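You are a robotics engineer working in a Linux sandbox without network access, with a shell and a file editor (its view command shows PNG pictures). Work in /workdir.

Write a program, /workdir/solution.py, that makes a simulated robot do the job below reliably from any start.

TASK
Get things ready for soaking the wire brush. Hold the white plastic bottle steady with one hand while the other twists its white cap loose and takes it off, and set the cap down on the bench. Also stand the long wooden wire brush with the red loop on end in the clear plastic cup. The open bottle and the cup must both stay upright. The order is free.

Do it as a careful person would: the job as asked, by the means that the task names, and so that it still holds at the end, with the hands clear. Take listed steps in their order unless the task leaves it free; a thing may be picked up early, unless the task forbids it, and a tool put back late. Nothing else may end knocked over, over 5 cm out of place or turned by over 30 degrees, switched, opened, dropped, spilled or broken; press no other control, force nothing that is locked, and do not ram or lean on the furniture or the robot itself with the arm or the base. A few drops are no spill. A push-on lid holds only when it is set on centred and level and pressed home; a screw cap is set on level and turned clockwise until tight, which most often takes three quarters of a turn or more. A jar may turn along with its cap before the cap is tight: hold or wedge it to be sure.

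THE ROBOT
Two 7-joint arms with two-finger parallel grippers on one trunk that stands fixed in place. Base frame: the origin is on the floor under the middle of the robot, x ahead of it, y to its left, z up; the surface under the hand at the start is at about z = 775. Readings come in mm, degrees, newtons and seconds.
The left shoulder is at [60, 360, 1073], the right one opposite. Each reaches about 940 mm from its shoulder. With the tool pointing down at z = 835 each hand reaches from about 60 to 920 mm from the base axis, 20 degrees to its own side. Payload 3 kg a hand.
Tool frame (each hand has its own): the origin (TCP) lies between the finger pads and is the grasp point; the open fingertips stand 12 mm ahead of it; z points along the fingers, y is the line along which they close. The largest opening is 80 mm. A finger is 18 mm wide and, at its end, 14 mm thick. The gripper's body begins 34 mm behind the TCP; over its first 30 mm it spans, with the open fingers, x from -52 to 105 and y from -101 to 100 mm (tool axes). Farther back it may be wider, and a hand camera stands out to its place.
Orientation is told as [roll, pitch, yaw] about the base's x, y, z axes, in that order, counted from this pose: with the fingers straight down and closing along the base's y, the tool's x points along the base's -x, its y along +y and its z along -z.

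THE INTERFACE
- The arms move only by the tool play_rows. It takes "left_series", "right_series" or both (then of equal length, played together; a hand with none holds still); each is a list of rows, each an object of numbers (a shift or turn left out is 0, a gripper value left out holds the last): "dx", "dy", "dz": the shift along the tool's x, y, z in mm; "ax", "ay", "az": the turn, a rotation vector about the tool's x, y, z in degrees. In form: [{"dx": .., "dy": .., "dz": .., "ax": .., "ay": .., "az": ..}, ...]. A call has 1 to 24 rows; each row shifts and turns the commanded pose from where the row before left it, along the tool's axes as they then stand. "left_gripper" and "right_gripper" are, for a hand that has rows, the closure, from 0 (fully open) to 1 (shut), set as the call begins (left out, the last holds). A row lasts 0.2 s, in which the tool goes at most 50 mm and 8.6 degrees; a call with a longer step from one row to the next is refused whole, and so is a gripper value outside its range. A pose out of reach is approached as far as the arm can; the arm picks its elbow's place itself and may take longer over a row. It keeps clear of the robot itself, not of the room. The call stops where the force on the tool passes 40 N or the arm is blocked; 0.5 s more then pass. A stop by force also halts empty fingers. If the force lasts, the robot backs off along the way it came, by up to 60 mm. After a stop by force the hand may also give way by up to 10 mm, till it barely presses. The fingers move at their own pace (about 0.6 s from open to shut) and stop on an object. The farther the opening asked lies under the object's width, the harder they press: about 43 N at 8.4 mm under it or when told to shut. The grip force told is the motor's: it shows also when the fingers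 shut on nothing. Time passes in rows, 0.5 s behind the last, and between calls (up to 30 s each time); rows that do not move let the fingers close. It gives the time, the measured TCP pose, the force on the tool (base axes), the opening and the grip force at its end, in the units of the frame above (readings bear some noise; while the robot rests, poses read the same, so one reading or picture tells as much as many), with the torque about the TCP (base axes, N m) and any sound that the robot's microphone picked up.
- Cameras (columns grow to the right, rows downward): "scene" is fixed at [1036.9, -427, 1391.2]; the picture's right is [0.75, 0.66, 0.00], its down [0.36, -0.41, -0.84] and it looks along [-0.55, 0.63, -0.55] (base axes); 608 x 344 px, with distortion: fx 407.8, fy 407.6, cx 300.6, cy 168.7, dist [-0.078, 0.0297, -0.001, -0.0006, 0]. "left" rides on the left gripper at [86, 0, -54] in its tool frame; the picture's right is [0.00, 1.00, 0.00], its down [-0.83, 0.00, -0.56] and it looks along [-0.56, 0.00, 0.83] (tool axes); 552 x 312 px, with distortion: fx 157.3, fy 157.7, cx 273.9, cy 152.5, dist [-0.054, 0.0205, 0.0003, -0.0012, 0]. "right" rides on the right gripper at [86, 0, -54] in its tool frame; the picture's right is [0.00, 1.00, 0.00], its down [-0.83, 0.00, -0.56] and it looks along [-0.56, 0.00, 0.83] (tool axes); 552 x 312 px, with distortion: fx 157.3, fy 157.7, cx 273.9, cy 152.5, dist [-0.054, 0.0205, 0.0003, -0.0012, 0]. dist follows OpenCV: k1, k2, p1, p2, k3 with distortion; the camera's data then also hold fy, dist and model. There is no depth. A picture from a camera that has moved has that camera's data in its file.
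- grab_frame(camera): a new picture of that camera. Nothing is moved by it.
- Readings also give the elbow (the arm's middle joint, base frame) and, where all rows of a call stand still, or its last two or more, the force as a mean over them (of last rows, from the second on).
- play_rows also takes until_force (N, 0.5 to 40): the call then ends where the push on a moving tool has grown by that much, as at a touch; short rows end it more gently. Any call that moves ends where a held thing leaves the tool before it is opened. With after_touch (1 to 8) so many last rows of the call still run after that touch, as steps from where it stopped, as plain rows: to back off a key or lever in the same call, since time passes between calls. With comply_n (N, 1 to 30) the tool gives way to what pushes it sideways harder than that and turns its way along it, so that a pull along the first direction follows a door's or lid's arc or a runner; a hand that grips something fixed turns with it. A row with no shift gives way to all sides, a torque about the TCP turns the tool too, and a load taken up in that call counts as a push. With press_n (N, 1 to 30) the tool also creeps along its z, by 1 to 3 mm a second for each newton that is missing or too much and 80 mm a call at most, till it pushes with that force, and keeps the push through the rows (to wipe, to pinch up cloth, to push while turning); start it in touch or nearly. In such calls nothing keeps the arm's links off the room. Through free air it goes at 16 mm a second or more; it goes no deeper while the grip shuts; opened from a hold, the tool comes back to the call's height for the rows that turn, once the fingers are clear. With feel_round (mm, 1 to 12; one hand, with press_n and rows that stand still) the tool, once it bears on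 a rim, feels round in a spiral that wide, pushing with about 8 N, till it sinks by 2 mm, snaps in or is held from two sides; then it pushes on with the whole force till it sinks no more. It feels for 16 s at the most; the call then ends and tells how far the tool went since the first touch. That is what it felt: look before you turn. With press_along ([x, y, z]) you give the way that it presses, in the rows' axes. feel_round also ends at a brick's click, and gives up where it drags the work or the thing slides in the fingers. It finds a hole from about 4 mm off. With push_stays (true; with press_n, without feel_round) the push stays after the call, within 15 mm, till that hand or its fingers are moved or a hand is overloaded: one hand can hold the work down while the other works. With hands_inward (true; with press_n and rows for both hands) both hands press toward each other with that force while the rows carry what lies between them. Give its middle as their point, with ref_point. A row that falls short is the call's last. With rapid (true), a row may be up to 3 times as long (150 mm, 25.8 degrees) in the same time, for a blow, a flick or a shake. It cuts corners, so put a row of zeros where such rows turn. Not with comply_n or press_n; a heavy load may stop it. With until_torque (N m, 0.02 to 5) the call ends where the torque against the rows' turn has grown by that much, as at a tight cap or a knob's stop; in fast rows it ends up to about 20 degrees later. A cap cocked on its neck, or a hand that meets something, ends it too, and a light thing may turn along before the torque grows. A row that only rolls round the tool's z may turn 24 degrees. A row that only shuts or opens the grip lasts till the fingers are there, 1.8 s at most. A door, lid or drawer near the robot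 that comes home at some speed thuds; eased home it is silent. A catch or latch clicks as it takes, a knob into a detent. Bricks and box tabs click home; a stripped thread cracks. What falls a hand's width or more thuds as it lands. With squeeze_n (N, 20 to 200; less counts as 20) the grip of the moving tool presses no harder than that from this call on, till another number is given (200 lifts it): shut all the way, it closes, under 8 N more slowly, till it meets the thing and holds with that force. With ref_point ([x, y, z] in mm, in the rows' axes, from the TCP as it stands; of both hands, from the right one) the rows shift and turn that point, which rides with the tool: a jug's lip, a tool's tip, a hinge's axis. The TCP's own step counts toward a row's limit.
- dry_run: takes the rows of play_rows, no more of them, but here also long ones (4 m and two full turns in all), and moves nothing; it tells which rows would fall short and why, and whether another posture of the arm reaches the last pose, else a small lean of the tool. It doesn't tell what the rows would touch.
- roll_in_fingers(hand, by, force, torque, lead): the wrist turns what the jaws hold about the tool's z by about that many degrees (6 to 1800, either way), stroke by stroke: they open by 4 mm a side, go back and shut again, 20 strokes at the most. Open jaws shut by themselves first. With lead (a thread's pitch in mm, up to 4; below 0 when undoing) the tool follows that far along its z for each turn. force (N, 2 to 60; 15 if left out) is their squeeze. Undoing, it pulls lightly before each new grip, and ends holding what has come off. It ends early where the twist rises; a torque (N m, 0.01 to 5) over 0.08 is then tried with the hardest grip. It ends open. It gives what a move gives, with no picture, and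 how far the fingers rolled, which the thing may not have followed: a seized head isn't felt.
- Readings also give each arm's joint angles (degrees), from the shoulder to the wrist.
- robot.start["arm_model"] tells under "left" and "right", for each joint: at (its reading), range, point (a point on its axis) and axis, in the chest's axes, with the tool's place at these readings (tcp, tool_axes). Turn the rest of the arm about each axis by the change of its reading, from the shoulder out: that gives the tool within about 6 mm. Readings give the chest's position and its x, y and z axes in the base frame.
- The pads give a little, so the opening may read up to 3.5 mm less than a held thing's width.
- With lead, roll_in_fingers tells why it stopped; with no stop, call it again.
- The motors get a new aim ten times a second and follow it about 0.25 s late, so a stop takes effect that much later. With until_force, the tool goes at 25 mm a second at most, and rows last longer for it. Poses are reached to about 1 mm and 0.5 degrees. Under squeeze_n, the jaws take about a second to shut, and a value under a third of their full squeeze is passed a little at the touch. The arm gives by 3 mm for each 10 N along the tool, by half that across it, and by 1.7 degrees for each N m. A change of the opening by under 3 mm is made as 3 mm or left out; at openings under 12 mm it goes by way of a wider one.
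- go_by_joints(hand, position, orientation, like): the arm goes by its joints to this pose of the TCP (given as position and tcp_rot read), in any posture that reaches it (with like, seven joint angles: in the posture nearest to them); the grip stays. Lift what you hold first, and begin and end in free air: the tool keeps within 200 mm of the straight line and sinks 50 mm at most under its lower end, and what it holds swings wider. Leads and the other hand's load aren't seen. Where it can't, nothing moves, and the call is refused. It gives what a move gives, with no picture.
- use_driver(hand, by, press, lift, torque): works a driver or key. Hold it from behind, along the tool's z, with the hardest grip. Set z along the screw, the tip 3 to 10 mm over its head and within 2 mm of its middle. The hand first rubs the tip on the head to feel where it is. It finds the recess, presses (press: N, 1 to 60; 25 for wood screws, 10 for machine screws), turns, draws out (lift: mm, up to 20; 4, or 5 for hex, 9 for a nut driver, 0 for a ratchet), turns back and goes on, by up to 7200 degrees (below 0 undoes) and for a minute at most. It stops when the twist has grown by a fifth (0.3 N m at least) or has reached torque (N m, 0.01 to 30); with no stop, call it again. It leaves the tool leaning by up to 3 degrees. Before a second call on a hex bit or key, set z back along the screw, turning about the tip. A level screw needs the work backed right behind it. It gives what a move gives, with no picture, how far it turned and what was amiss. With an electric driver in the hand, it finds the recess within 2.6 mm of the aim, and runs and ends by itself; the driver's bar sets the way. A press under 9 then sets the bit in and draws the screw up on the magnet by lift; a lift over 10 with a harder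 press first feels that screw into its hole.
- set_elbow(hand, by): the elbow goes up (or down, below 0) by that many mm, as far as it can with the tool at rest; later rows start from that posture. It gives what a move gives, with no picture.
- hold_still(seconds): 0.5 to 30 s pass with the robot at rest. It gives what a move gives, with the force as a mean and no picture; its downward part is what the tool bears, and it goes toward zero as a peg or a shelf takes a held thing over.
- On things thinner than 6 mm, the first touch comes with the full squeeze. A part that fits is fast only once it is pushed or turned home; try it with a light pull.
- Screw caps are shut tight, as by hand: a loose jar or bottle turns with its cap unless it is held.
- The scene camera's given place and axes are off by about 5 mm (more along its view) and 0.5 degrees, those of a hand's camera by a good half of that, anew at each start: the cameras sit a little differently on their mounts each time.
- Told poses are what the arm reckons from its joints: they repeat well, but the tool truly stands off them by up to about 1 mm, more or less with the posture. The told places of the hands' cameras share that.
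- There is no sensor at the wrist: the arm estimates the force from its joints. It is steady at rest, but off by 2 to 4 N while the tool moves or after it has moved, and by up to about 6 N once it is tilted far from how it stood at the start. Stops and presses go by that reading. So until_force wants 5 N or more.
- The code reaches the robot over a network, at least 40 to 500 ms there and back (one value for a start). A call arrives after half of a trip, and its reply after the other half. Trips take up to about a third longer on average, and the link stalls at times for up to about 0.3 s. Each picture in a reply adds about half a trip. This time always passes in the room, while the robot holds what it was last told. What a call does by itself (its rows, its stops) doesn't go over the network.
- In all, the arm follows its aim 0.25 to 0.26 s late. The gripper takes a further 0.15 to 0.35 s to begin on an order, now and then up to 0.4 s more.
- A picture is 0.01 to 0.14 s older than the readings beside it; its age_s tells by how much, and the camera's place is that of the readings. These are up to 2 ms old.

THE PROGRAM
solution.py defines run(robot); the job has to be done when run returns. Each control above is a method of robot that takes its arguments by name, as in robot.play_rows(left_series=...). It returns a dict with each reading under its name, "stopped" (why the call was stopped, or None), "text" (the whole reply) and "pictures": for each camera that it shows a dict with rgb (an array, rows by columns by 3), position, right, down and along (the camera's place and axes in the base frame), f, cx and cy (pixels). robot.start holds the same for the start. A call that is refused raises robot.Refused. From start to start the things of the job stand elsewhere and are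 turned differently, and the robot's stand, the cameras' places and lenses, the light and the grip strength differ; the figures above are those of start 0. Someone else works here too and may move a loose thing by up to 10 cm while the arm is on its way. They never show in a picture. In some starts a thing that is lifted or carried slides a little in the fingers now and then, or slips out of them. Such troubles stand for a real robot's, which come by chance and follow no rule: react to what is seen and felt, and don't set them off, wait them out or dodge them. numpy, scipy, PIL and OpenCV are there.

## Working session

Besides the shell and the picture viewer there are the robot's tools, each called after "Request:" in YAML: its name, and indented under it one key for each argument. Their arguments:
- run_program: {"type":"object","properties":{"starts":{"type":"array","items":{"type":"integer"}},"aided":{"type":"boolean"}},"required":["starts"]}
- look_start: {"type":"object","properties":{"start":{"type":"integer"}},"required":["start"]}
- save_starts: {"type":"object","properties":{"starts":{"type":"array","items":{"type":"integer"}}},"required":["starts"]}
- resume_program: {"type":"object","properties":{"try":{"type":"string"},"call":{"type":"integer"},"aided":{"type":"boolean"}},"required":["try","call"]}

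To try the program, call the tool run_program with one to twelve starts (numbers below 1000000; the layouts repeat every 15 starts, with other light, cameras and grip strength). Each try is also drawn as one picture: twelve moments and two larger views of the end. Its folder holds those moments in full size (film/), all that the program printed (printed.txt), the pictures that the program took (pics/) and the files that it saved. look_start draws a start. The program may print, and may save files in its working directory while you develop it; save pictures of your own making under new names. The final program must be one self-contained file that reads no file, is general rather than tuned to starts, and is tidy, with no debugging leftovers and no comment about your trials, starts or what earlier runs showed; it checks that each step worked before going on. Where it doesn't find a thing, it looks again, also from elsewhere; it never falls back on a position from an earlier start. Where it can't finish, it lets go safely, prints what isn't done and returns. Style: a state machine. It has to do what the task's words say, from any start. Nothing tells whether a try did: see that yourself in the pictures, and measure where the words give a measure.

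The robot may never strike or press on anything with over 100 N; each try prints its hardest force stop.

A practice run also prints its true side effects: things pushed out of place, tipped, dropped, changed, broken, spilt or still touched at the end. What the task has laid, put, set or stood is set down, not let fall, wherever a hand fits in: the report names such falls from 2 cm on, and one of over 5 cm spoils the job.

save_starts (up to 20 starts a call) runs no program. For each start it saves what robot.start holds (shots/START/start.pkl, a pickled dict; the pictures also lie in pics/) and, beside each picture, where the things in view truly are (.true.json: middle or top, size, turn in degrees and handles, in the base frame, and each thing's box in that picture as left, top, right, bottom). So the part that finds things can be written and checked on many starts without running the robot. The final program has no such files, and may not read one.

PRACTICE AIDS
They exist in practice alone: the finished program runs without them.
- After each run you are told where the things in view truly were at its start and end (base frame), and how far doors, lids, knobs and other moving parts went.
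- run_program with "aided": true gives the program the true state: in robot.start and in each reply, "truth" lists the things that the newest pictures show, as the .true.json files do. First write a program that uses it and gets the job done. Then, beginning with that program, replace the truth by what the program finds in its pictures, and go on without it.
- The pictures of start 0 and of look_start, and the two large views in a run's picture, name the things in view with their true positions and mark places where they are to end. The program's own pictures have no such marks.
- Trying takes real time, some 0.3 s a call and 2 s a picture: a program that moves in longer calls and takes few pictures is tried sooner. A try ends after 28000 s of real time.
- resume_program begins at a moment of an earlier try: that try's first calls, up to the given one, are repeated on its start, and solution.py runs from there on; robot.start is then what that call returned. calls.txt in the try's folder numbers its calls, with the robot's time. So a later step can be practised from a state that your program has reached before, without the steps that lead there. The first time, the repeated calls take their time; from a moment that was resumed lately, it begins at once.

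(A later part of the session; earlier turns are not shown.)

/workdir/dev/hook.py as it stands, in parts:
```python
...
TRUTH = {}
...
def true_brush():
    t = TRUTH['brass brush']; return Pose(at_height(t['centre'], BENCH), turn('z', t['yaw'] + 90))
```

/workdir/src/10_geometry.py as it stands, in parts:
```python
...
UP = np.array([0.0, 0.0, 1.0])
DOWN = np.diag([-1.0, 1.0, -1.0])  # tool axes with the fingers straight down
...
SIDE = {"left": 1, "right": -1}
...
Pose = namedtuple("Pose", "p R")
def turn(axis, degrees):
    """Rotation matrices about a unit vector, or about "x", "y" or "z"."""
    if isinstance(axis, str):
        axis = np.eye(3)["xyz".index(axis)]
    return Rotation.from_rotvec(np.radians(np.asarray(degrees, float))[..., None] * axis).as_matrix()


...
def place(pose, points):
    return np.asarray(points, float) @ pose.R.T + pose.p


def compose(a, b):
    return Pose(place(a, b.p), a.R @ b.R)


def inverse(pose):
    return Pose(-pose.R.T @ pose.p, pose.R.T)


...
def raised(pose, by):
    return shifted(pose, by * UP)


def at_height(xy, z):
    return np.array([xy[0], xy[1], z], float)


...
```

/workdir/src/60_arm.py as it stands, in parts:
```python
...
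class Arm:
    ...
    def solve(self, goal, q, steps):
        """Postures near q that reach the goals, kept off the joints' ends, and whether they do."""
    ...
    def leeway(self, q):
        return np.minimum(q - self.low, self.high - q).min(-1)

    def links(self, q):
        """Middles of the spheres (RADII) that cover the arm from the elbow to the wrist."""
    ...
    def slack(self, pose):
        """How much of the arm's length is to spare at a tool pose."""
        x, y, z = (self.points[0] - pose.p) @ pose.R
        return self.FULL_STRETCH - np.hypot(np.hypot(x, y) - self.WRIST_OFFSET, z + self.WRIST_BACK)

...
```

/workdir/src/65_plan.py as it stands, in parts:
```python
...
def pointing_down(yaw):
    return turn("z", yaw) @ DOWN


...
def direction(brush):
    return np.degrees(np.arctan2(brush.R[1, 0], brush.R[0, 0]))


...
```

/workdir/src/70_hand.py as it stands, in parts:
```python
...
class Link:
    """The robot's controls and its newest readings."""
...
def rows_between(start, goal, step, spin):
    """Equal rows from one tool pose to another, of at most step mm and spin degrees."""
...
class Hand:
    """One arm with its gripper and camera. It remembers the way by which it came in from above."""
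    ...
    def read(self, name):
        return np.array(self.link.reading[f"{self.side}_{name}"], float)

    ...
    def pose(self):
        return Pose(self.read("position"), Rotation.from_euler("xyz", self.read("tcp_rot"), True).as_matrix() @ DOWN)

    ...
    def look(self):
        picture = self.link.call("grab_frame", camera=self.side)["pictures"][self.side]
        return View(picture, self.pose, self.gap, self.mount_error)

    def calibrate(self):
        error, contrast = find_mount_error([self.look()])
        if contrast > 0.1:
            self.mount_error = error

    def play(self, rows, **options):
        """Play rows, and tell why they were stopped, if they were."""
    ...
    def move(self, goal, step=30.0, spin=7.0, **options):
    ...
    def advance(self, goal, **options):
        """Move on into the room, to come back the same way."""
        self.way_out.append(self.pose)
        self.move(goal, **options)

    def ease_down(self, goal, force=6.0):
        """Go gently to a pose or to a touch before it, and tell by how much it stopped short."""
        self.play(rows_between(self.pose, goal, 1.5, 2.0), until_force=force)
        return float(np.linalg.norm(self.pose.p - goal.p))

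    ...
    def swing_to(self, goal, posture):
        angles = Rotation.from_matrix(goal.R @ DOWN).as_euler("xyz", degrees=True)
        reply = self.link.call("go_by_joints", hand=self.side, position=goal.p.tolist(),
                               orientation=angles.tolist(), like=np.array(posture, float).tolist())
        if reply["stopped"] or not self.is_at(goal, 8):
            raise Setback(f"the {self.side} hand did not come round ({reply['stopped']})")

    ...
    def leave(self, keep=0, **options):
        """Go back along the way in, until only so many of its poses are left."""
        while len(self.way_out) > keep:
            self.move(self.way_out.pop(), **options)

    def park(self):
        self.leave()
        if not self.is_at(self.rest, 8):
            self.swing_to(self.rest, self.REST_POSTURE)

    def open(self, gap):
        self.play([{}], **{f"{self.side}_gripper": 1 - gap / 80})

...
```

```bash
cd /workdir && cat src/60_arm.py src/65_plan.py
```

```text
# ---------------------------------------------------------------- the arms' shape and reach

def hand_shape(gap):
    """Spheres (x, y, z, radius) that cover the hand, in its tool frame."""
    boxes = [((-21, -101, -40), (21, 101, -34)), ((-31, -101, -100), (31, 101, -55)),
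             ((-52, -17, -80), (-31, 17, -42)), ((76, -13, -80), (106, 13, -48))]
    fingers = np.vstack([box_points((-9, gap / 2, -6), (9, gap / 2 + 14, 12), 20),
                         box_points((-10, gap / 2 + 8, -34), (10, gap / 2 + 26, -15), 20)])
    points = np.vstack([box_points(low, high, 22) for low, high in boxes] + [fingers, fingers * [1, -1, 1]])
    lumps = [(0, 0, -135, 50), (0, 0, -175, 48), (0, -62, -128, 28), (0, 80, -115, 22), (55, 0, -82, 12)]
    return np.vstack([np.c_[points, np.zeros(len(points))], lumps])


class Arm:
    """Kinematics of one arm, for many postures at once."""

    WRIST_BACK, WRIST_OFFSET, FULL_STRETCH = 207.0, 88.0, 712.0
    RADII = np.array([70, 70, 65, 62, 58, 50, 50, 55, 52, 48])

    def __init__(self, start, side):
        model = start["arm_model"][side]
        chest = Pose(np.array(start["chest position"], float), np.array(start["chest axes"], float).T)
        self.side = side
        self.zero = np.array(model["at"])
        self.low, self.high = np.array(model["range"]).T
        self.points = place(chest, model["point"])
        self.axes = np.array(model["axis"]) @ chest.R.T
        self.axes /= np.linalg.norm(self.axes, axis=1, keepdims=True)
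        self.tool = compose(chest, Pose(model["tcp"], Rotation.from_matrix(model["tool_axes"]).as_matrix().T))
        self.seeds = np.array([(swing, 20, twist, 110, roll, 60, spin) for swing, twist in ((20, 0), (80, -50))
                               for roll in (-110, 0, 110) for spin in (-150, -45, 60)], float)

    def forward(self, q):
        """Tool poses, and a point on each joint's axis and that axis."""
        R, shift = np.tile(np.eye(3), (len(q), 1, 1)), np.zeros((len(q), 3))
        points, axes = np.empty((2, len(q), 7, 3))
        for j in range(7):
            points[:, j], axes[:, j] = R @ self.points[j] + shift, R @ self.axes[j]
            R = R @ turn(self.axes[j], q[:, j] - self.zero[j])
            shift = points[:, j] - R @ self.points[j]
        return Pose(R @ self.tool.p + shift, R @ self.tool.R), points, axes

    def solve(self, goal, q, steps):
        """Postures near q that reach the goals, kept off the joints' ends, and whether they do."""
        for left in range(steps, -1, -1):
            tool, points, axes = self.forward(q)
            miss = np.hstack([(goal.p - tool.p) / 300,
                              Rotation.from_matrix(goal.R @ tool.R.transpose(0, 2, 1)).as_rotvec()])
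            if left == 0:
                return q, np.linalg.norm(miss, axis=1) < 0.008
            Jt = np.concatenate([np.cross(axes, tool.p[:, None] - points) / 300, axes], 2)
            J = Jt.transpose(0, 2, 1)
            ease = (np.maximum(self.low + 35 - q, 0) - np.maximum(q - self.high + 35, 0)) * 0.005 * (left > 3)
            change = ease + (Jt @ np.linalg.solve(J @ Jt + 1e-3 * np.eye(6),
                                                  miss[..., None] - J @ ease[..., None]))[..., 0]
            change *= np.minimum(1, 0.35 / (np.abs(change).max(1, keepdims=True) + 1e-9))
            q = np.clip(q + np.degrees(change), self.low, self.high)

    def leeway(self, q):
        return np.minimum(q - self.low, self.high - q).min(-1)

    def links(self, q):
        """Middles of the spheres (RADII) that cover the arm from the elbow to the wrist."""
        tool, points, axes = self.forward(q)
        elbow, wrist, across, back = points[:, 3], points[:, 4], axes[:, 5], -tool.R[:, :, 2]
        fore = [elbow + t * (wrist - elbow) + out * across
                for t, out in ((0, 0), (0.2, 0), (0.4, 0), (0.6, 35), (0.8, 70), (1, 80), (1, 0))]
        return np.stack([points[:, 2], *fore, tool.p + self.WRIST_BACK * back,
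                         tool.p + (self.WRIST_BACK + 35) * back], 1)

    def spheres(self, q, gap):
        """Spheres (x, y, z, radius) that cover the arm and its hand in one posture."""
        q, shape = np.atleast_2d(q), hand_shape(gap)
        tool = self.forward(q)[0]
        hand = np.c_[shape[:, :3] @ tool.R[0].T + tool.p[0], shape[:, 3]]
        return np.vstack([np.c_[self.links(q)[0], self.RADII], hand])

    def slack(self, pose):
        """How much of the arm's length is to spare at a tool pose."""
        x, y, z = (self.points[0] - pose.p) @ pose.R
        return self.FULL_STRETCH - np.hypot(np.hypot(x, y) - self.WRIST_OFFSET, z + self.WRIST_BACK)

    def gate(self, pose, height):
        """The pose at a height over this one, drawn in toward the shoulder until it is well in reach."""
        gate = Pose(at_height(pose.p, max(height, pose.p[2])), pose.R)
        inward = at_height(self.points[0] - pose.p, 0)
        for _ in range(30):
            if self.slack(gate) > 45:
                break
            gate = shifted(gate, 15 * inward / np.linalg.norm(inward))
        return gate

# ---------------------------------------------------------------- planning

HIGH, HIGH_WITH_BRUSH = 1100.0, 1180.0  # heights from which a hand may swing round freely
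HOLD_HEIGHT, HOLD_TILT, HOLD_SHORT = 868.0, 20.0, 8.0
CAP_GRIP_HEIGHT, CAP_BELOW_TCP = 934.0, 14.0
STROKE = 70.0
CAP_OPENING, BRUSH_OPENING, SLIDE_OPENING = 48.0, 42.0, 34.0
BRUSH_LEAN, SLIDE_LIFT = 14.0, 6.0

Route = namedtuple("Route", "arm poses postures merit")


def between(a, b, share):
    swing = Rotation.from_matrix(a.R.T @ b.R).as_rotvec()
    return Pose(a.p + share * (b.p - a.p), a.R @ Rotation.from_rotvec(share * swing).as_matrix())


def stacked(poses):
    return Pose(np.array([pose.p for pose in poses]), np.array([pose.R for pose in poses]))


def sphere_gaps(middles, radii, others):
    """For each row of spheres, the least gap to the other spheres."""
    gaps = np.full(middles.shape[:-1], np.inf)
    for radius in np.unique(others[:, 3]):
        tree = cKDTree(others[others[:, 3] == radius, :3])
        gaps = np.minimum(gaps, tree.query(middles, distance_upper_bound=radius + 130)[0] - radius)
    return (gaps - radii).min(-1)


def find_routes(scene, arms, paths, gap, skip=(), least=5.0, height=HIGH, posture=None, other=None, load=None,
                limit=240):
    """Yield routes along these (merit, poses) paths that are free and in reach, the better ones first.

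    A route begins at a gate at the given height, or else from a given posture. other holds the
    spheres of the other arm, and load the points of a carried thing in the tool frame.
    """
    shape = hand_shape(gap)
    if load is not None:
        shape = np.vstack([shape, np.c_[load, np.zeros(len(load))]])

    def room_round(middles, radii):
        gaps = (scene.clearance(middles, skip) - radii).min(-1)
        return gaps if other is None else np.minimum(gaps, sphere_gaps(middles, radii, other))

    def room_for_hand(tools):
        return room_round(shape[:, :3] @ tools.R.transpose(0, 2, 1) + tools.p[:, None], shape[:, 3])

    def follow(arm, chosen):
        ways = [poses if posture is not None else [arm.gate(poses[0], height), *poses] for _, poses in chosen]
        seeds = arm.seeds if posture is None else np.atleast_2d(posture)
        q, good, steps = np.tile(seeds, (len(ways), 1)), np.arange(len(ways) * len(seeds)), 40
        room, leeway, postures = np.full(len(q), 30.0), np.full(len(q), 30.0), []
        for leg, share in [(0, 0)] + list(itertools.product(range(len(ways[0]) - 1), (0.25, 0.5, 0.75, 1))):
            tools = stacked([between(way[leg], way[leg + 1], share) for way in ways])
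            which = good // len(seeds)
            q[good], reached = arm.solve(Pose(tools.p[which], tools.R[which]), q[good], steps)
            links = arm.links(q[good])
            room[good] = np.minimum.reduce([room[good], room_for_hand(tools)[which], room_round(links, arm.RADII),
                                            (links[..., 2] - arm.RADII).min(1) - BENCH - 15])
            leeway[good] = np.minimum(leeway[good], arm.leeway(q[good]))
            good, steps = good[reached & (room[good] > least) & (leeway[good] > 5)], 8
            if not len(good):
                return []
            if share in (0, 1):
                postures.append(q.copy())
        elbow = arm.links(q[good])[:, 1, 2]
        merits = room[good] + 0.6 * leeway[good] + np.minimum(elbow - 1250, 0) / 15
        best = {i // len(seeds): (i, merit) for merit, i in sorted(zip(merits, good))}
        return [Route(arm, ways[k], [at[i] for at in postures], merit + chosen[k][0])
                for k, (i, merit) in best.items()]

    if not paths:
        return
    room = room_for_hand(stacked([poses[-1] for _, poses in paths]))
    order = np.argsort([-merit - min(gap, 30) for (merit, _), gap in zip(paths, room)])
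    queues = [[paths[i] for i in order if room[i] > least and all(arm.slack(pose) > 8 for pose in paths[i][1])][:limit]
              for arm in arms]
    for first in range(0, limit, 24):
        routes = [route for arm, queue in zip(arms, queues) if queue[first:]
                  for route in follow(arm, queue[first:first + 24])]
        yield from sorted(routes, key=lambda route: -route.merit)[:6]


def pointing_down(yaw):
    return turn("z", yaw) @ DOWN


def hold_path(bottle, yaw):
    """Poses that bring the fingers round the bottle's body from the side, the camera underneath."""
    ahead = heading(yaw)
    hold = Pose(at_height(bottle, HOLD_HEIGHT) - HOLD_SHORT * ahead, turn("z", yaw) @ turn("y", HOLD_TILT - 90) @ DOWN)
    return [shifted(hold, 55 * UP - 80 * ahead), shifted(hold, -30 * ahead), hold]


def twist_path(bottle, yaw):
    """Poses over the cap and at the beginning and end of a stroke round it."""
    cap = at_height(bottle, CAP_GRIP_HEIGHT)
    begin, end = (Pose(cap, pointing_down(yaw + way * STROKE / 2)) for way in (-1, 1))
    return [raised(begin, 45), begin, end]


def yaw_of(pose):
    """The heading of a tool whose fingers close level."""
    return np.degrees(np.arctan2(-pose.R[0, 1], pose.R[1, 1]))


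def cap_routes(scene, arm, start, posture, other=None, keep_free=()):
    """Routes that carry the cap from a pose in the air to a bare spot of the bench."""
    spots = square_grid(at_height(start.p, BENCH), 300, 20)
    bare = np.minimum(scene.room.bare_round(spots), scene.changed(cap=None).clearance(spots + 10 * UP))
    for foot in keep_free:
        bare = np.minimum(bare, np.linalg.norm(spots - foot, axis=1) - 40)
    paths = []
    for (spot, room), swing in itertools.product(zip(spots[bare > 38], bare[bare > 38]), range(-150, 151, 30)):
        down = Pose(spot + CAP_BELOW_TCP * UP, turn("z", swing) @ start.R)
        merit = 0.4 * min(room, 80) - 0.08 * distance(spot, start.p) - 0.03 * abs(swing)
        paths.append((merit, [start, Pose(at_height(spot, start.p[2]), down.R), down]))
    return find_routes(scene.changed(cap=None), [arm], paths, CAP_OPENING, least=12, posture=posture, other=other)


def opening_plans(scene, arms, home, least=8):
    """Yield routes for holding the bottle, twisting its cap and setting the cap down."""
    paths = [(0, hold_path(scene.bottle, yaw)) for yaw in range(-110, 111, 5)]
    for hold in itertools.islice(find_routes(scene, arms, paths, 80, {"bottle"}, least), 10):
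        arm = next(arm for arm in arms if arm is not hold.arm)
        holder = hold.arm.spheres(hold.postures[-1], 76)
        twists = [(0, twist_path(scene.bottle, yaw_of(hold.poses[-1]) + flip)) for flip in (0, 180)]
        for twist in find_routes(scene, [arm], twists, CAP_OPENING, {"bottle"}, least=0, other=holder):
            lifted = raised(twist.poses[-1], 35)
            way_home = np.linspace(scene.bottle, home, 8)
            for carry in cap_routes(scene, arm, lifted, twist.postures[-1], holder, way_home):
                yield hold, twist, carry
                break


def bottle_routes(scene, arms, to):
    """Routes that take the bottle by its top and carry it just over the bench."""
    line = np.linspace(scene.bottle, to, 12)
    if min(scene.room.bare_round(line[-1:])[0], scene.clearance(line + 12 * UP, {"bottle"}).min()) < 46:
        return iter(())
    paths = []
    for yaw in range(-180, 180, 20):
        take, put = (Pose(at_height(foot, CAP_GRIP_HEIGHT - 1), pointing_down(yaw)) for foot in (scene.bottle, to))
        paths.append((-0.03 * abs(yaw), [raised(take, 70), take, put]))
    return find_routes(scene, arms, paths, CAP_OPENING, {"bottle"})


def roomier_places(scene, arms):
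    """Yield places near the bottle where there is room to hold and open it, the nearest first."""
    feet = square_grid(scene.bottle, 210, 30)
    for foot in sorted(feet, key=lambda foot: distance(foot, scene.bottle))[1:]:
        if any(bottle_routes(scene, arms, foot)) and any(
                opening_plans(scene.changed(bottle=foot), arms, scene.bottle, least=20)):
            yield foot


def brush_grasp(brush, along, tilt, roll=0, skew=0, flip=0, opening=BRUSH_OPENING):
    """The tool pose that takes the lying brush across its stick, the fingertips just over the bench.

    The fingers lean toward the bristles by tilt; without flip the camera is on that side.
    """
    R = turn("z", direction(brush) + skew) @ turn("x", roll) @ turn("y", -tilt) @ pointing_down(180 + flip)
    reach = np.abs(R[2]) @ [9, opening / 2 + 14, 12]
    middle = np.interp(along, (-92, -78, -50, -30, -5), (-4, -6, -2, 4, 3))
    return Pose(at_height(place(brush, [along, middle, 7]), BENCH + 1.5 + reach), R)


def direction(brush):
    return np.degrees(np.arctan2(brush.R[1, 0], brush.R[0, 0]))


def gripped(brush, grasp):
    """Where the lying brush comes to be once the fingers have turned it square to them."""
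    skew = (yaw_of(grasp) - direction(brush) + 90) % 180 - 90
    pivot = Pose(at_height(grasp.p, BENCH), np.eye(3))
    return compose(Pose(pivot.p, turn("z", skew)), compose(inverse(pivot), brush))


def can_turn_in_grip(scene, grasp):
    points = place(gripped(scene.brush, grasp), BRUSH_SHAPE)
    now = scene.clearance(place(scene.brush, BRUSH_SHAPE), {"brush"}).min()
    return scene.clearance(points, {"brush"}).min() > min(now - 2, 4)


def stand_path(cup, grip, yaw, lean_to):
    """Poses that lower the brush, held as grip tells, into the cup and lean it nearly on the rim."""
    along = grip.R[:, 0]
    across = np.cross(UP, along) / np.linalg.norm(np.cross(UP, along))
    upright = np.c_[-UP, heading(yaw + 90), heading(yaw)] @ np.c_[along, across, np.cross(along, across)].T
    R = turn(heading(yaw + lean_to + 90), BRUSH_LEAN) @ upright
    tip = at_height(cup, BENCH + 5) - 7 * heading(yaw + lean_to)
    inside = Pose(tip - R @ place(grip, BRUSH_TIP), R)
    over = raised(inside, 130)
    return [shifted(over, 15 * UP - 115 * heading(yaw)), over, inside]


def stand_routes(scene, arm, grip):
    paths = [(-abs(lean_to) / 10, stand_path(scene.cup, grip, yaw, lean_to))
             for yaw in range(-180, 180, 10) for lean_to in (0, -50, 50, -90, 90)]
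    return find_routes(scene.changed(brush=None), [arm], paths, BRUSH_OPENING, (), 10, HIGH_WITH_BRUSH)


def pick_routes(scene, arms, firm=True):
    """Yield routes that take the brush near its loop end, in a grip in which it can be stood in the cup."""
    paths = []
    for along, tilt, roll, skew in itertools.product((-76, -68, -58, -48), range(-8, 41, 8),
                                                     (0, -4, 4) if firm else (0, -4, 4, -8, 8), range(-24, 25, 12)):
        grasp = brush_grasp(scene.brush, along, tilt, roll, skew)
        if skew == 0 or can_turn_in_grip(scene, grasp):
            merit = -1.5 * abs(roll) - 0.5 * abs(skew) - 0.25 * abs(along + 76) - 0.3 * abs(tilt - 32)
            paths.append((merit, [raised(grasp, 100), grasp]))
    routes = find_routes(scene, arms, paths, BRUSH_OPENING, {"brush"}, 10 if firm else 4, HIGH_WITH_BRUSH)
    for route in itertools.islice(routes, 12):
        grasp = route.poses[-1]
        if any(stand_routes(scene, route.arm, compose(inverse(grasp), gripped(scene.brush, grasp)))):
            yield route


def easy_lies(scene, arms):
    """Poses on the bare bench in which the brush is easy to take by its loop end, each with a merit."""
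    empty, shape, lies = scene.changed(brush=None), hand_shape(BRUSH_OPENING)[:, :3], []
    spots = square_grid(at_height(scene.brush.p, BENCH), 250, 25)
    for yaw in range(0, 360, 15):
        R = turn("z", yaw)
        points = spots[:, None] + BRUSH_SHAPE[::3] @ R.T
        bare = np.minimum(scene.room.bare_round(points), empty.clearance(points)).min(1)
        takes = [brush_grasp(Pose(np.zeros(3), R), -68, tilt) for tilt in (0, 24)]
        for spot, room in zip(spots[bare > 12], bare[bare > 12]):
            ease = [min(empty.clearance(place(there, shape)).min(), max(arm.slack(there) for arm in arms) - 5, 35)
                    for there in (shifted(take, at_height(spot, 0)) for take in takes)]
            if max(ease) > 18:
                lies.append((0.3 * min(room, 35) + 0.5 * max(ease) + 0.2 * ease[1], Pose(spot, R)))
    return lies


def slide_plans(scene, arms):
    """Yield routes that take the brush anyhow and carry it, just over the bench, to an easier place."""
    paths = []
    for along, tilt, roll, skew, flip in itertools.product((-76, -60, 0, 16, 32), range(-40, 41, 10),
                                                           range(-16, 17, 4), (0, -15, 15), (0, 180)):
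        grasp = brush_grasp(scene.brush, along, tilt, roll, skew, flip, SLIDE_OPENING)
        merit = -1.5 * abs(roll) - 0.4 * abs(skew) - 0.1 * abs(along - 15) - 0.25 * abs(tilt)
        paths.append((merit, [raised(grasp, 100), grasp]))
    lies, empty = easy_lies(scene, arms), scene.changed(brush=None)
    takes = (take for take in find_routes(scene, arms, paths, SLIDE_OPENING, {"brush"}, 4)
             if can_turn_in_grip(scene, take.poses[-1]))
    for take in itertools.islice(takes, 12):
        start, lying = raised(take.poses[-1], SLIDE_LIFT), gripped(scene.brush, take.poses[-1])
        grip = compose(inverse(take.poses[-1]), lying)
        paths = []
        for merit, lie in lies:
            end = raised(compose(lie, inverse(grip)), SLIDE_LIFT)
            merit -= 0.06 * distance(start.p, end.p) + 0.06 * angle_between(start.R, end.R)
            paths.append((merit, [between(start, end, share) for share in (0, 1 / 3, 2 / 3, 1)]))
        for carry in itertools.islice(find_routes(empty, [take.arm], paths, SLIDE_OPENING, (), 4, limit=480,
                                                  posture=take.postures[-1], load=place(grip, BRUSH_SHAPE)), 3):
            if any(pick_routes(scene.changed(brush=compose(raised(carry.poses[-1], -SLIDE_LIFT), grip)), arms)):
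                yield take, carry
                break
```

```bash
cd /workdir && cat src/70_hand.py dev/layouts.py dev/data.py dev/hook.py dev/p2.py dev/build.sh
```

```text
# ---------------------------------------------------------------- moving a hand

class Setback(Exception):
    """A step did not come out as meant."""


class Link:
    """The robot's controls and its newest readings."""

    def __init__(self, robot):
        self.robot, self.reading = robot, robot.start

    def call(self, control, **arguments):
        try:
            reply = getattr(self.robot, control)(**arguments)
        except self.robot.Refused as refusal:
            raise Setback(f"{control} was refused: {refusal}") from None
        if "left_position" in reply:
            self.reading = reply
        return reply


def rows_between(start, goal, step, spin):
    """Equal rows from one tool pose to another, of at most step mm and spin degrees."""
    swing = Rotation.from_matrix(start.R.T @ goal.R).as_rotvec(degrees=True)
    count = int(np.ceil(max(np.linalg.norm(goal.p - start.p) / step, np.linalg.norm(swing) / spin, 1)))
    shifts = [between(start, goal, i / count).R.T @ (goal.p - start.p) for i in range(count)]
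    return [dict(zip(("dx", "dy", "dz", "ax", "ay", "az"), (np.r_[shift, swing] / count).tolist()))
            for shift in shifts]


class Hand:
    """One arm with its gripper and camera. It remembers the way by which it came in from above."""

    REST_POSTURE = (0, 0, 0, 125, 0, 60, 0)
    GUARD = 10.0

    def __init__(self, link, side):
        self.link, self.side = link, side
        self.arm = Arm(link.robot.start, side)
        self.rest = Pose(np.array([400.0, SIDE[side] * 480.0, 1170.0]), DOWN)
        self.mount_error = np.zeros(3)
        self.way_out = []

    def read(self, name):
        return np.array(self.link.reading[f"{self.side}_{name}"], float)

    @property
    def pose(self):
        return Pose(self.read("position"), Rotation.from_euler("xyz", self.read("tcp_rot"), True).as_matrix() @ DOWN)

    @property
    def gap(self):
        return float(self.read("finger_gap"))

    @property
    def posture(self):
        return self.read("joint angles")

    def look(self):
        picture = self.link.call("grab_frame", camera=self.side)["pictures"][self.side]
        return View(picture, self.pose, self.gap, self.mount_error)

    def calibrate(self):
        error, contrast = find_mount_error([self.look()])
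        if contrast > 0.1:
            self.mount_error = error

    def play(self, rows, **options):
        """Play rows, and tell why they were stopped, if they were."""
        for first in range(0, len(rows), 24):
            series = {f"{self.side}_series": rows[first:first + 24]}
            stopped = self.link.call("play_rows", **series, **options)["stopped"]
            if stopped:
                return stopped
        return None

    def is_at(self, goal, within=4.0):
        return np.linalg.norm(self.pose.p - goal.p) < within and angle_between(self.pose.R, goal.R) < within / 2

    def move(self, goal, step=30.0, spin=7.0, **options):
        for _ in range(2):
            stopped = self.play(rows_between(self.pose, goal, step, spin) + [{}], **options)
            if stopped:
                raise Setback(f"the {self.side} hand was {stopped}")
            if self.is_at(goal, 1.5):
                return
        if not self.is_at(goal):
            raise Setback(f"the {self.side} hand fell short")

    def advance(self, goal, **options):
        """Move on into the room, to come back the same way."""
        self.way_out.append(self.pose)
        self.move(goal, **options)

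    def ease_down(self, goal, force=6.0):
        """Go gently to a pose or to a touch before it, and tell by how much it stopped short."""
        self.play(rows_between(self.pose, goal, 1.5, 2.0), until_force=force)
        return float(np.linalg.norm(self.pose.p - goal.p))

    def can_follow(self, poses):
        """Whether the robot itself finds these poses in reach, one after the other."""
        poses = [self.pose, *poses]
        rows = [row for a, b in zip(poses, poses[1:]) for row in rows_between(a, b, 1000, 90)]
        return "every row is in reach" in self.link.call("dry_run", **{f"{self.side}_series": rows})["text"]

    def swing_to(self, goal, posture):
        angles = Rotation.from_matrix(goal.R @ DOWN).as_euler("xyz", degrees=True)
        reply = self.link.call("go_by_joints", hand=self.side, position=goal.p.tolist(),
                               orientation=angles.tolist(), like=np.array(posture, float).tolist())
        if reply["stopped"] or not self.is_at(goal, 8):
            raise Setback(f"the {self.side} hand did not come round ({reply['stopped']})")

    def enter(self, route, *then):
        """Swing to the gate of a route; tell whether it, and the poses given after it, can be followed."""
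        try:
            self.swing_to(route.poses[0], route.postures[0])
        except Setback:
            return False
        return self.can_follow([*route.poses[1:], *then])

    def leave(self, keep=0, **options):
        """Go back along the way in, until only so many of its poses are left."""
        while len(self.way_out) > keep:
            self.move(self.way_out.pop(), **options)

    def park(self):
        self.leave()
        if not self.is_at(self.rest, 8):
            self.swing_to(self.rest, self.REST_POSTURE)

    def open(self, gap):
        self.play([{}], **{f"{self.side}_gripper": 1 - gap / 80})

    def shut_on(self, name, narrowest, widest):
        self.play([{}], squeeze_n=60, **{f"{self.side}_gripper": 1.0})
        self.play([{}])
        if not narrowest < self.gap < widest:
            raise Setback(f"the {self.side} fingers shut to {self.gap:.0f} mm, which is not the {name}")
LAY={0:((530,115),(698,-48),(803,104,0),(0,0)),1:((376,-45),(538,32),(845,7,-79),(-150,0)),2:((557,-117),(618,29),(847,-133,-88),(-50,-100)),
3:((638,74),(705,-78),(883,-49,-102),(0,-50)),4:((652,-35),(635,102),(896,56,-86),(-50,0)),5:((410,-97),(427,80),(808,-57,-107),(-100,-50)),
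6:((541,-86),(713,69),(531,91,79),(0,-50)),7:((525,48),(606,-88),(779,-55,-107),(-100,-50)),8:((520,-97),(652,-16),(823,-90,76),(0,-100)),
9:((409,81),(536,73),(819,-82,-87),(-100,-50)),10:((603,-7),(837,-40),(753,4,0),(-50,-100)),11:((581,-125),(715,-54),(595,54,92),(0,-100)),
12:((523,19),(642,40),(846,-54,80),(-50,-50)),13:((595,76),(707,-27),(803,54,0),(0,-50)),14:((411,81),(470,-91),(845,-1,-71),(-100,-50))}
def ideal_scene(k,grow=5):
    b,c,br,off=LAY[k]; o=np.array([*off,0.])
    r=Room.__new__(Room)
    index = np.stack(np.meshgrid(*map(np.arange, r.SHAPE[:2]), [0], indexing="ij"), -1)[:, :, 0]
    r.cells=r.CORNER+r.CELL*index; x,y,_=np.moveaxis(r.cells-o,-1,0)
    r.wood=(x>450)&(x<1000); r.bench=r.wood
    r.solids=[box_points((l,-h,775),(hi,h+grow,t),60)+[660,-240,0]+o for l,hi,h,t in r.DRYER]
    r.solids+=[cylinder(np.array([x,y,0])+o,101,841) for x,y in((572,314),(773,326),(975,320),(580,516),(780,525))]
    r.solids+=[cylinder(np.array([x,y,0])+o,24,827) for x,y in((890,-100),(940,-100))]
    r.solids+=[box_points((455,-175,775),(525,-105,855),60)+o,box_points((860,115,775),(980,215,800),60)+o]
    r._canisters=lambda:[]; r._carve=lambda s:r._heights([]); r.finish([])
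    return Scene(r,at_height(b,775),at_height(c,775),Pose(at_height(br,775),turn('z',br[2]+90)))
START=pickle.load(open('/workdir/shots/0/start.pkl','rb'))
ARMS=[Arm(START,s) for s in HANDS]
def desc(r): return f"{r.arm.side} p={r.poses[-1].p.round()} yaw={yaw_of(r.poses[-1]):.0f} tilt={np.degrees(np.arccos(-r.poses[-1].R[2,2])):.0f} m={r.merit:.0f} q={r.postures[-1].round()}"
import glob,pickle,json,sys,time,re
import numpy as np
for f in sorted(glob.glob('/workdir/src/[1-6]*.py')): exec(compile(open(f).read(),f,'exec'))
HANDS=('left','right')
np.set_printoptions(suppress=True,precision=1,linewidth=170)
def tool_of(r,h): return Pose(np.array(r[h+'_position'],float),Rotation.from_euler('xyz',r[h+'_tcp_rot'],degrees=True).as_matrix()@DOWN)
def mk(d,err=np.zeros(3)):
    h=d['cam']
    v=View(d['pic']) if h=='scene' else View(d['pic'],tool_of(d['read'],h),d['read'][h+'_finger_gap'],err)
    v.cam=h; v.truth=d['truth']; v.rgb=d['pic']['rgb']; v.d=d
    return v
def run_views(run,calib=True):
    ds=[pickle.load(open(f,'rb')) for f in sorted(glob.glob(run+'/shot_*.pkl'))]
    err={'scene':None}
    for h in HANDS:
        vs=[mk(d) for d in ds if d['cam']==h and d['read'][h+'_finger_gap']>70][:3]
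        err[h]=find_mount_error(vs)[0] if vs and calib else np.zeros(3)
    return [mk(d,err[d['cam']]) for d in ds],err
def save(f,rgb): cv2.imwrite(f,np.ascontiguousarray(np.clip(rgb,0,255).astype(np.uint8)[...,::-1]))
def brush_truth(t):
    t=t['brass brush']; return Pose(at_height(t['centre'],BENCH),turn('z',t['yaw']+90))

# ---- dev only
import pickle, time
np.set_printoptions(suppress=True, precision=1, linewidth=200)
TRUTH = {}
_call = Link.call
_n = [0]
def _hooked(self, control, **a):
    for t in self.robot.start.get('truth') or []: TRUTH.setdefault(t['name'], t)
    r = _call(self, control, **a)
    for t in r.get('truth') or []: TRUTH[t['name']] = t
    if control == 'grab_frame':
        _n[0] += 1
        pickle.dump(dict(pic=r['pictures'][a['camera']], truth=dict(TRUTH), cam=a['camera'],
                         read={k: v for k, v in self.reading.items() if k not in ('pictures', 'truth')}),
                    open(f"shot_{_n[0]:02d}_{a['camera']}.pkl", 'wb'))
    return r
Link.call = _hooked
def true_brush():
    t = TRUTH['brass brush']; return Pose(at_height(t['centre'], BENCH), turn('z', t['yaw'] + 90))
def run(robot):
    link=Link(robot); H={s:Hand(link,s) for s in SIDE}
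    for h in H.values(): h.park(); h.calibrate()
    H['left'].move(Pose(np.array([650,100,1100.]),DOWN)); H['left'].look(); H['left'].park()
    b=true_brush(); print('brush',b.p,direction(b))
    side,tests={803:('left',[(-58,8,8,0),(-76,8,8,0),(-48,0,12,0),(-76,0,12,0)]),595:('left',[(0,0,-16,-15),(16,0,-16,0)]),
      819:('right',[(-76,8,8,0),(-58,8,8,0),(-68,8,12,0)]),896:('left',[(-76,24,0,0),(-68,32,0,0),(-58,32,0,12),(-48,24,0,-12)])}[int(b.p[0])]
    h=H[side]
    for s,tilt,roll,skew in tests:
        b=true_brush(); op=34 if s>-20 else 42
        g=brush_grasp(b,s,tilt,roll,skew,0,op)
        gate=h.arm.gate(g,1100); n=len(h.arm.seeds)
        q,ok=h.arm.solve(Pose(np.tile(gate.p,(n,1)),np.tile(gate.R,(n,1,1))),h.arm.seeds.copy(),60)
        q=q[ok]; q=q[np.argmax(np.minimum(h.arm.leeway(q),40)+h.arm.links(q)[:,1,2]/10)]
        try:
            h.open(op); h.swing_to(gate,q)
            h.advance(raised(g,100)); v=h.look(); f,sc=fit_brush([v],b,np.array([-40.,0,13]),(4,4,0,0,0,4)); e=compose(inverse(b),f)
            h.advance(raised(g,20)); short=h.ease_down(g,8); p=h.pose
            h.shut_on('brush',5,40); gap=h.gap
            guess=compose(inverse(p),gripped(b,g))
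            h.move(raised(g,60),step=10); v=h.look()
            f,sc2=fit_brush([v],compose(h.pose,guess),np.array([s,0,7.]),(4,4,3,10,8,8)); d=compose(inverse(compose(h.pose,guess)),f)
            t=TRUTH['brass brush']
            print((s,tilt,roll,skew),'hover',e.p[:2],round(sc,2),'short',round(short,1),'gap',gap,'inhand',round(sc2,2),'rot',Rotation.from_matrix(d.R).as_rotvec(degrees=True),'at',place(d,[s,0,7])-[s,0,7],'centre err',place(f,[0,0,11])-t['centre'],'tilt',t['tilt'],round(np.degrees(np.arccos(f.R[2,2]))))
            h.move(raised(g,8),step=10); h.ease_down(raised(g,1)); h.open(op); h.move(raised(g,100)); h.look()
            h.way_out.pop(); h.leave()
        except Setback as e:
            print((s,tilt,roll,skew),e); h.open(op); h.leave()
#!/bin/bash
# build.sh [extra files...]
cd /workdir; cat src/*.py "$@" > solution.py; python -m py_compile solution.py && wc -l solution.py; rm -rf __pycache__
```

```bash
cd /workdir && ls runs/007_start9 runs/007_start9/film runs/007_start9/pics && cat runs/007_start9/printed.txt && cat runs/007_start9/calls.txt | cut -c1-200 | head -80; cat dev/mont.py
```

```text
runs/007_start9:
calls.txt
film
film.png
pics
printed.txt
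shot_01_left.pkl
shot_02_right.pkl
shot_03_left.pkl
shot_04_right.pkl
shot_05_right.pkl
shot_06_right.pkl
shot_07_right.pkl
shot_08_right.pkl
shot_09_right.pkl
shot_10_right.pkl
solution.py

runs/007_start9/film:
00_0s.png
01_10s.png
02_26s.png
03_32s.png
04_37s.png
05_42s.png
06_52s.png
07_59s.png
08_66s.png
09_72s.png
10_82s.png
11_85s.png

runs/007_start9/pics:
000_left.json
000_left.png
000_right.json
000_right.png
000_scene.json
000_scene.png
002_left.json
002_left.png
004_right.json
004_right.png
008_left.json
008_left.png
014_right.json
014_right.png
023_right.json
023_right.png
030_right.json
030_right.png
038_right.json
038_right.png
045_right.json
045_right.png
051_right.json
051_right.png
057_right.json
057_right.png
brush [819. -82. 775.] 3.0000000000000004
(-76, 8, 8, 0) hover [2.1 0.8] 0.9 short 1.1 gap 12.0 inhand 0.9 rot [ 7.1  1.4 -0.1] at [ 2.  -5.1 -1.2] centre err [ 0.8  1.1 -1.1] tilt 12 8
(-58, 8, 8, 0) hover [1.4 0.6] 0.9 short 0.7 gap 22.4 inhand 0.9 rot [  8.   17.8 -13.3] at [-5.1  0.9 -0.7] centre err [ 2.  -0.1  5. ] tilt 22 19
(-68, 8, 12, 0) the right fingers shut to 0 mm, which is not the brush
1 2.3 s go_by_joints
2 2.4 s grab_frame
3 4.5 s go_by_joints
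4 4.7 s grab_frame
5 9.6 s play_rows
6 10.6 s play_rows
7 10.7 s grab_frame
8 13.3 s go_by_joints
9 14.5 s play_rows
10 18.6 s go_by_joints
11 20.9 s play_rows
12 20.9 s grab_frame
13 22.6 s play_rows
14 26.0 s play_rows
15 27.7 s play_rows
16 28.5 s play_rows
17 30.5 s play_rows
18 31.6 s play_rows
19 31.6 s grab_frame
20 33.8 s play_rows
21 35.9 s play_rows
22 37.1 s play_rows
23 38.7 s play_rows
24 39.7 s play_rows
25 39.8 s grab_frame
26 42.1 s play_rows
27 43.1 s play_rows
28 43.9 s play_rows
29 44.9 s go_by_joints
30 47.1 s play_rows
31 47.2 s grab_frame
32 48.8 s play_rows
33 52.2 s play_rows
34 53.9 s play_rows
35 54.7 s play_rows
36 56.8 s play_rows
37 56.9 s grab_frame
38 59.1 s play_rows
39 60.7 s play_rows
40 61.9 s play_rows
41 63.5 s play_rows
42 63.6 s grab_frame
43 65.9 s play_rows
44 66.7 s play_rows
45 67.8 s go_by_joints
46 70.0 s play_rows
47 70.1 s grab_frame
48 71.7 s play_rows
49 75.0 s play_rows
50 76.8 s play_rows
51 77.6 s play_rows
52 79.8 s play_rows
53 81.2 s play_rows
54 82.3 s play_rows
55 84.5 s play_rows
import sys,cv2,numpy as np
# usage: mont.py out cols scale files...
out,cols,sc=sys.argv[1],int(sys.argv[2]),float(sys.argv[3])
ims=[]
for f in sys.argv[4:]:
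    im=cv2.resize(cv2.imread(f),None,fx=sc,fy=sc,interpolation=cv2.INTER_CUBIC)
    cv2.putText(im,'/'.join(f.split('/')[-3::2]),(4,14),0,0.45,(0,255,255),1); ims.append(im)
H=max(i.shape[0] for i in ims);W=max(i.shape[1] for i in ims)
ims=[cv2.copyMakeBorder(i,0,H-i.shape[0],0,W-i.shape[1],0) for i in ims]
while len(ims)%cols: ims.append(np.zeros_like(ims[0]))
cv2.imwrite(out,np.vstack([np.hstack(ims[i:i+cols]) for i in range(0,len(ims),cols)]))
```

View /workdir/start0/pics/000_scene.png

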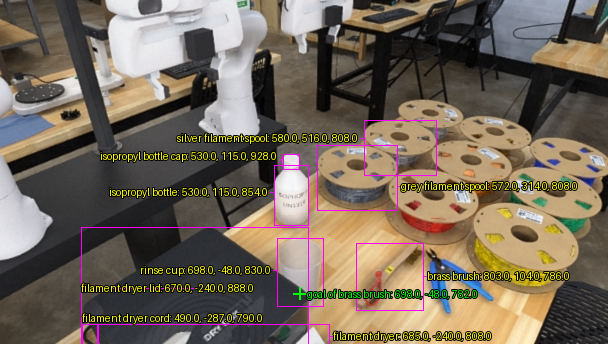

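View /workdir/runs/007_start9/film.png

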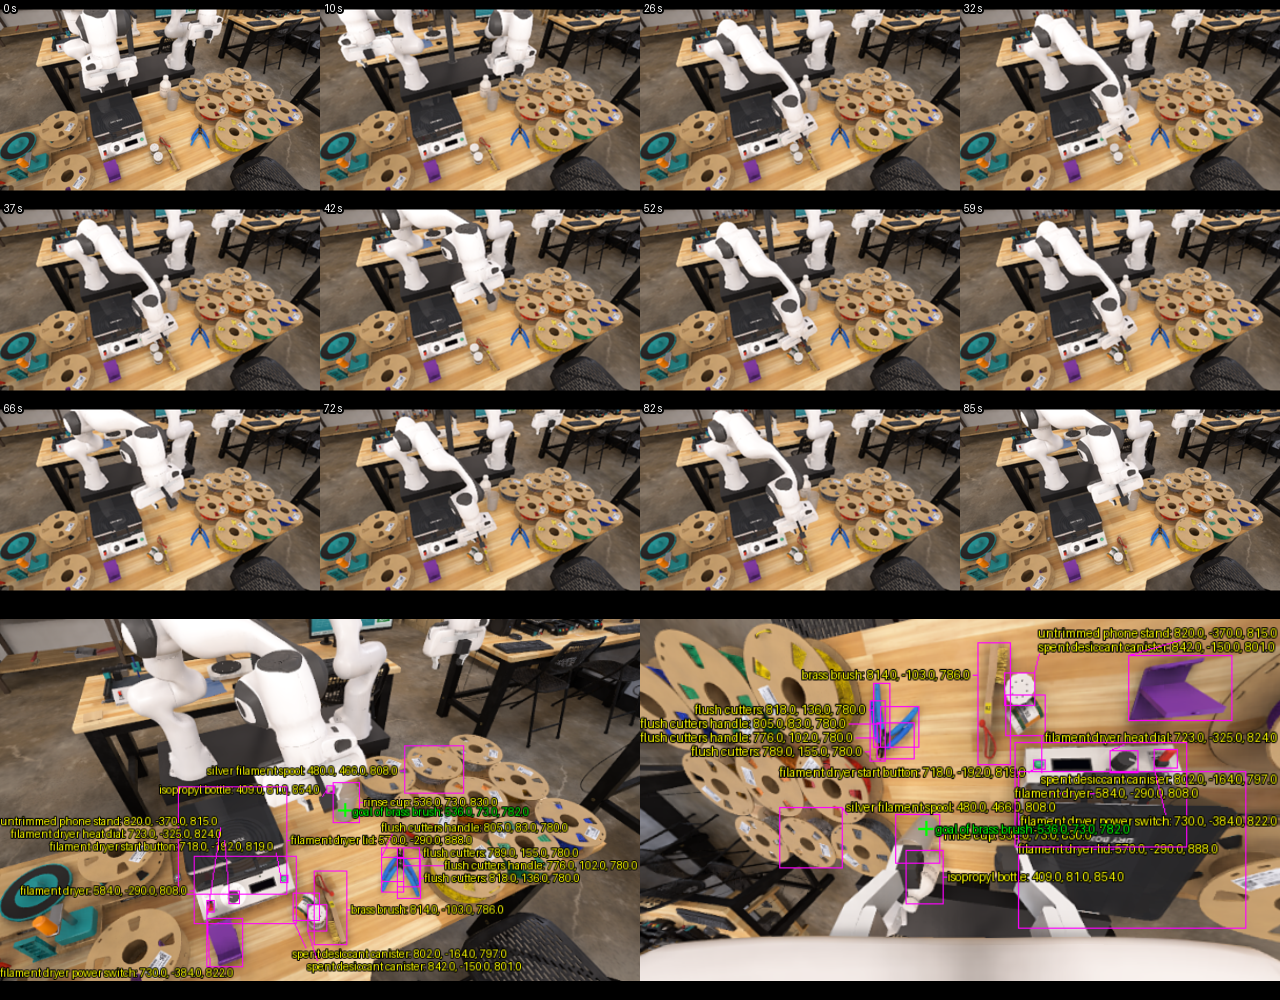

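```bash
cd /workdir && python dev/mont.py tmp/m.png 2 1.5 runs/007_start9/pics/0{14,23,30,38,51,57}_right.png
```

```text
(no output)
```

View /workdir/tmp/m.png

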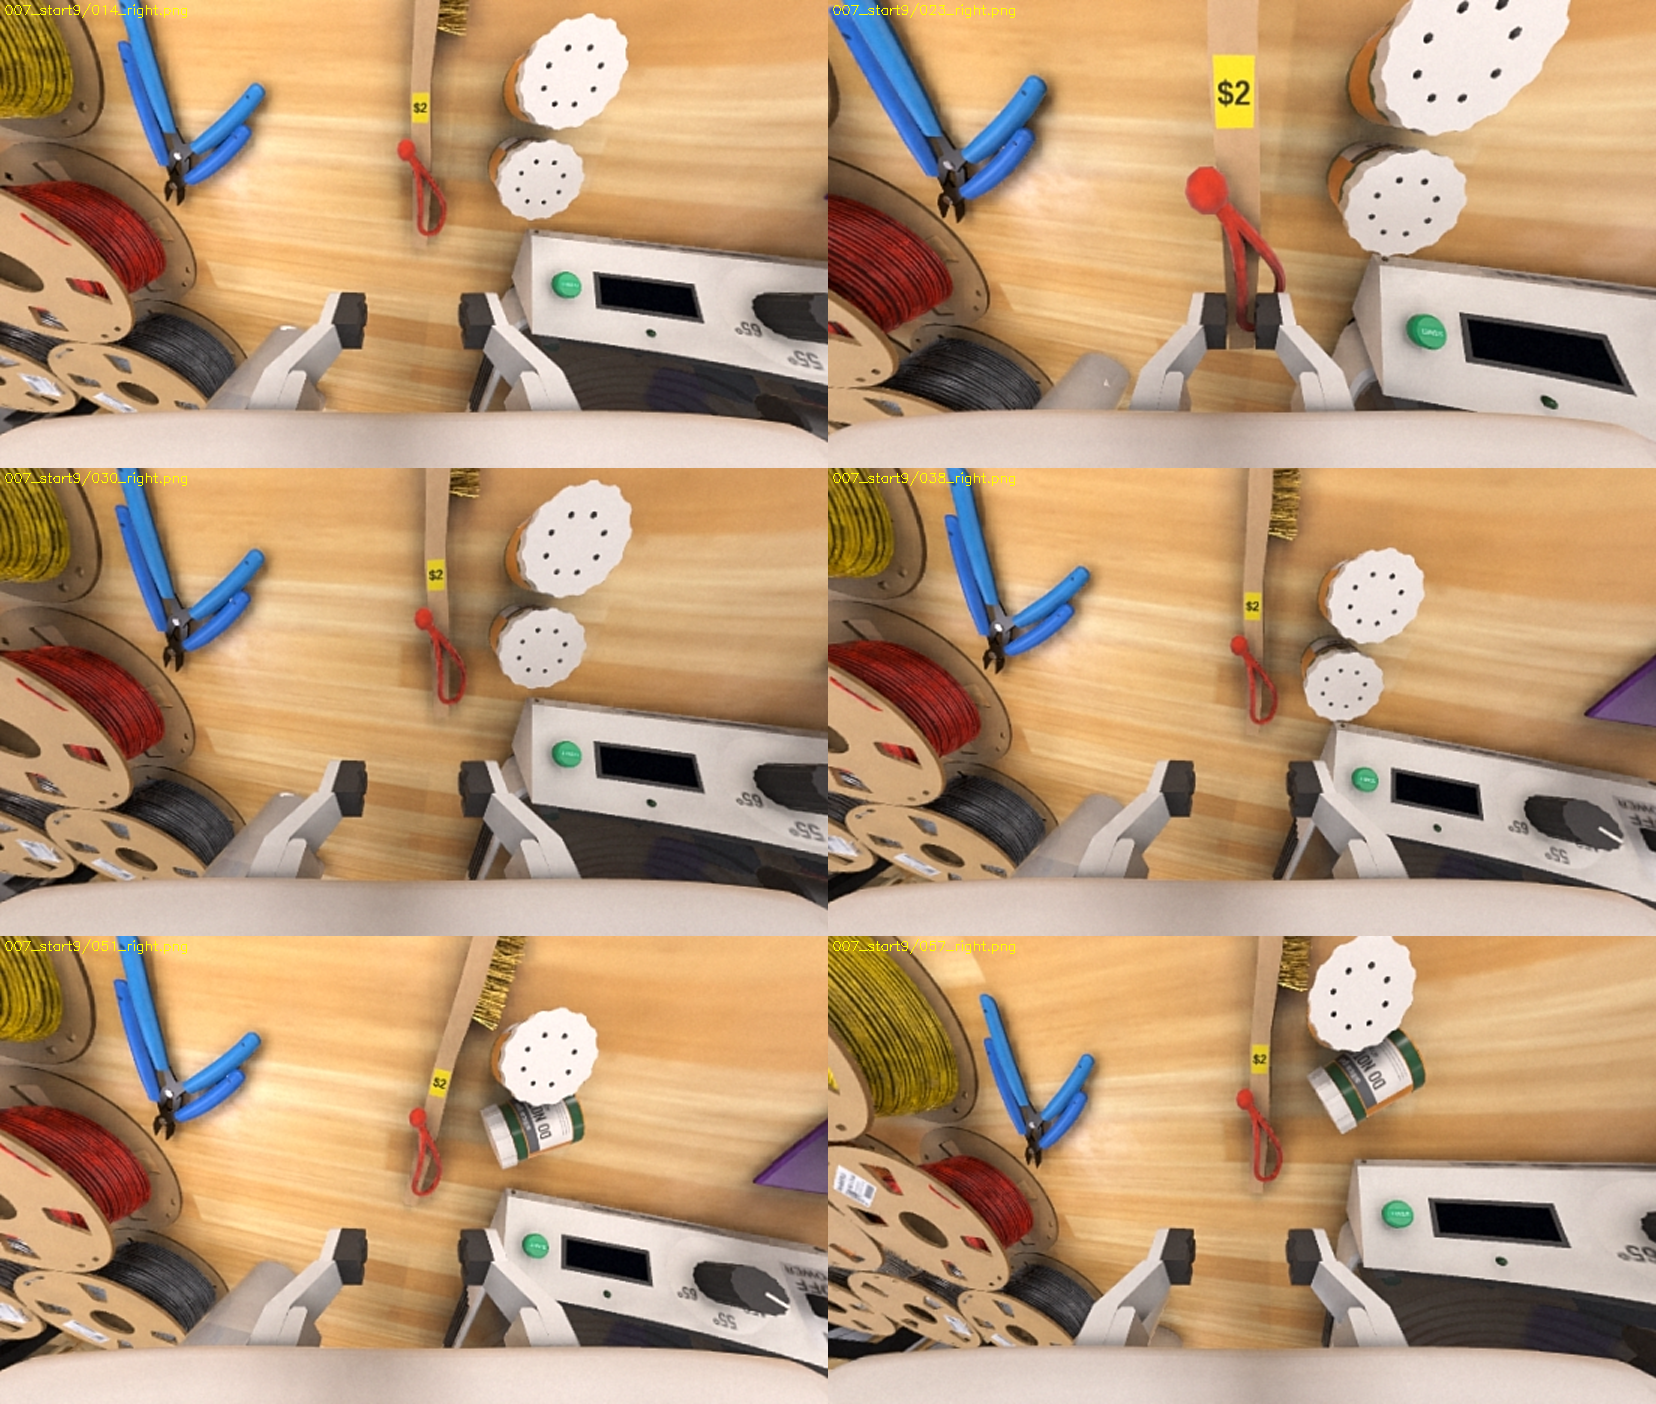

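```bash
cd /workdir && cat > dev/p3.py <<'EOF'
def run(robot):
    link=Link(robot); H={s:Hand(link,s) for s in SIDE}
    for h in H.values(): h.park(); h.calibrate()
    H['left'].move(Pose(np.array([650,100,1100.]),DOWN)); H['left'].look(); H['left'].park()
    b=true_brush(); print('brush',b.p,direction(b))
    # side, [(camera side yaw, lean, shift, turn, press)]
    side,tests={595:('left',[(90,0,(0,-45),0,8),(90,15,(-20,-20),20,6)]),
      819:('left',[(90,0,(0,45),0,8),(90,-15,(-40,20),-20,6),(90,0,(0,-10),20,12)])}[int(b.p[0])]
    h=H[side]
    for yaw,lean,shift,spin,press in tests:
        b=true_brush(); op=50
        R=turn('z',direction(b))@turn('x',lean)@pointing_down(yaw)
        g=Pose(place(b,[24,1,13])+np.abs(R[2])@[9,0,12]*UP,R)
        edge=R@[-9*np.sign(R[2,0])*(lean!=0),0,12]; g=Pose(place(b,[24,1,13])-edge,R)
        gate=h.arm.gate(g,1100); n=len(h.arm.seeds)
        q,ok=h.arm.solve(Pose(np.tile(gate.p,(n,1)),np.tile(gate.R,(n,1,1))),h.arm.seeds.copy(),60)
        q=q[ok]; q=q[np.argmax(np.minimum(h.arm.leeway(q),40)+h.arm.links(q)[:,1,2]/10)]
        try:
            print('slack',h.arm.slack(g))
            h.open(op); h.swing_to(gate,q)
            h.advance(raised(g,100)); v=h.look()
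            h.advance(raised(g,12)); short=h.ease_down(raised(g,-6),6); p=h.pose
            print('touch dz',p.p[2]-g.p[2],h.read('contact_force'))
            grip=compose(inverse(g),b); want=Pose(b.p+[*shift,0],turn('z',spin)@b.R)
            end=compose(want,inverse(grip)); end=Pose(at_height(end.p,p.p[2]),end.R)
            st=h.play([{}]*2+rows_between(p,end,4,2),press_n=press); print(st,h.pose.p-end.p,h.read('contact_force')); h.look()
            h.move(raised(end,100)); h.look(); t=true_brush(); print('err',t.p-want.p,direction(t)-direction(want),TRUTH['brass brush']['tilt'])
            h.way_out.pop(); h.leave()
        except Setback as e:
            print(e); h.leave()
EOF
dev/build.sh dev/hook.py dev/p3.py
```

```text
1055 solution.py
```

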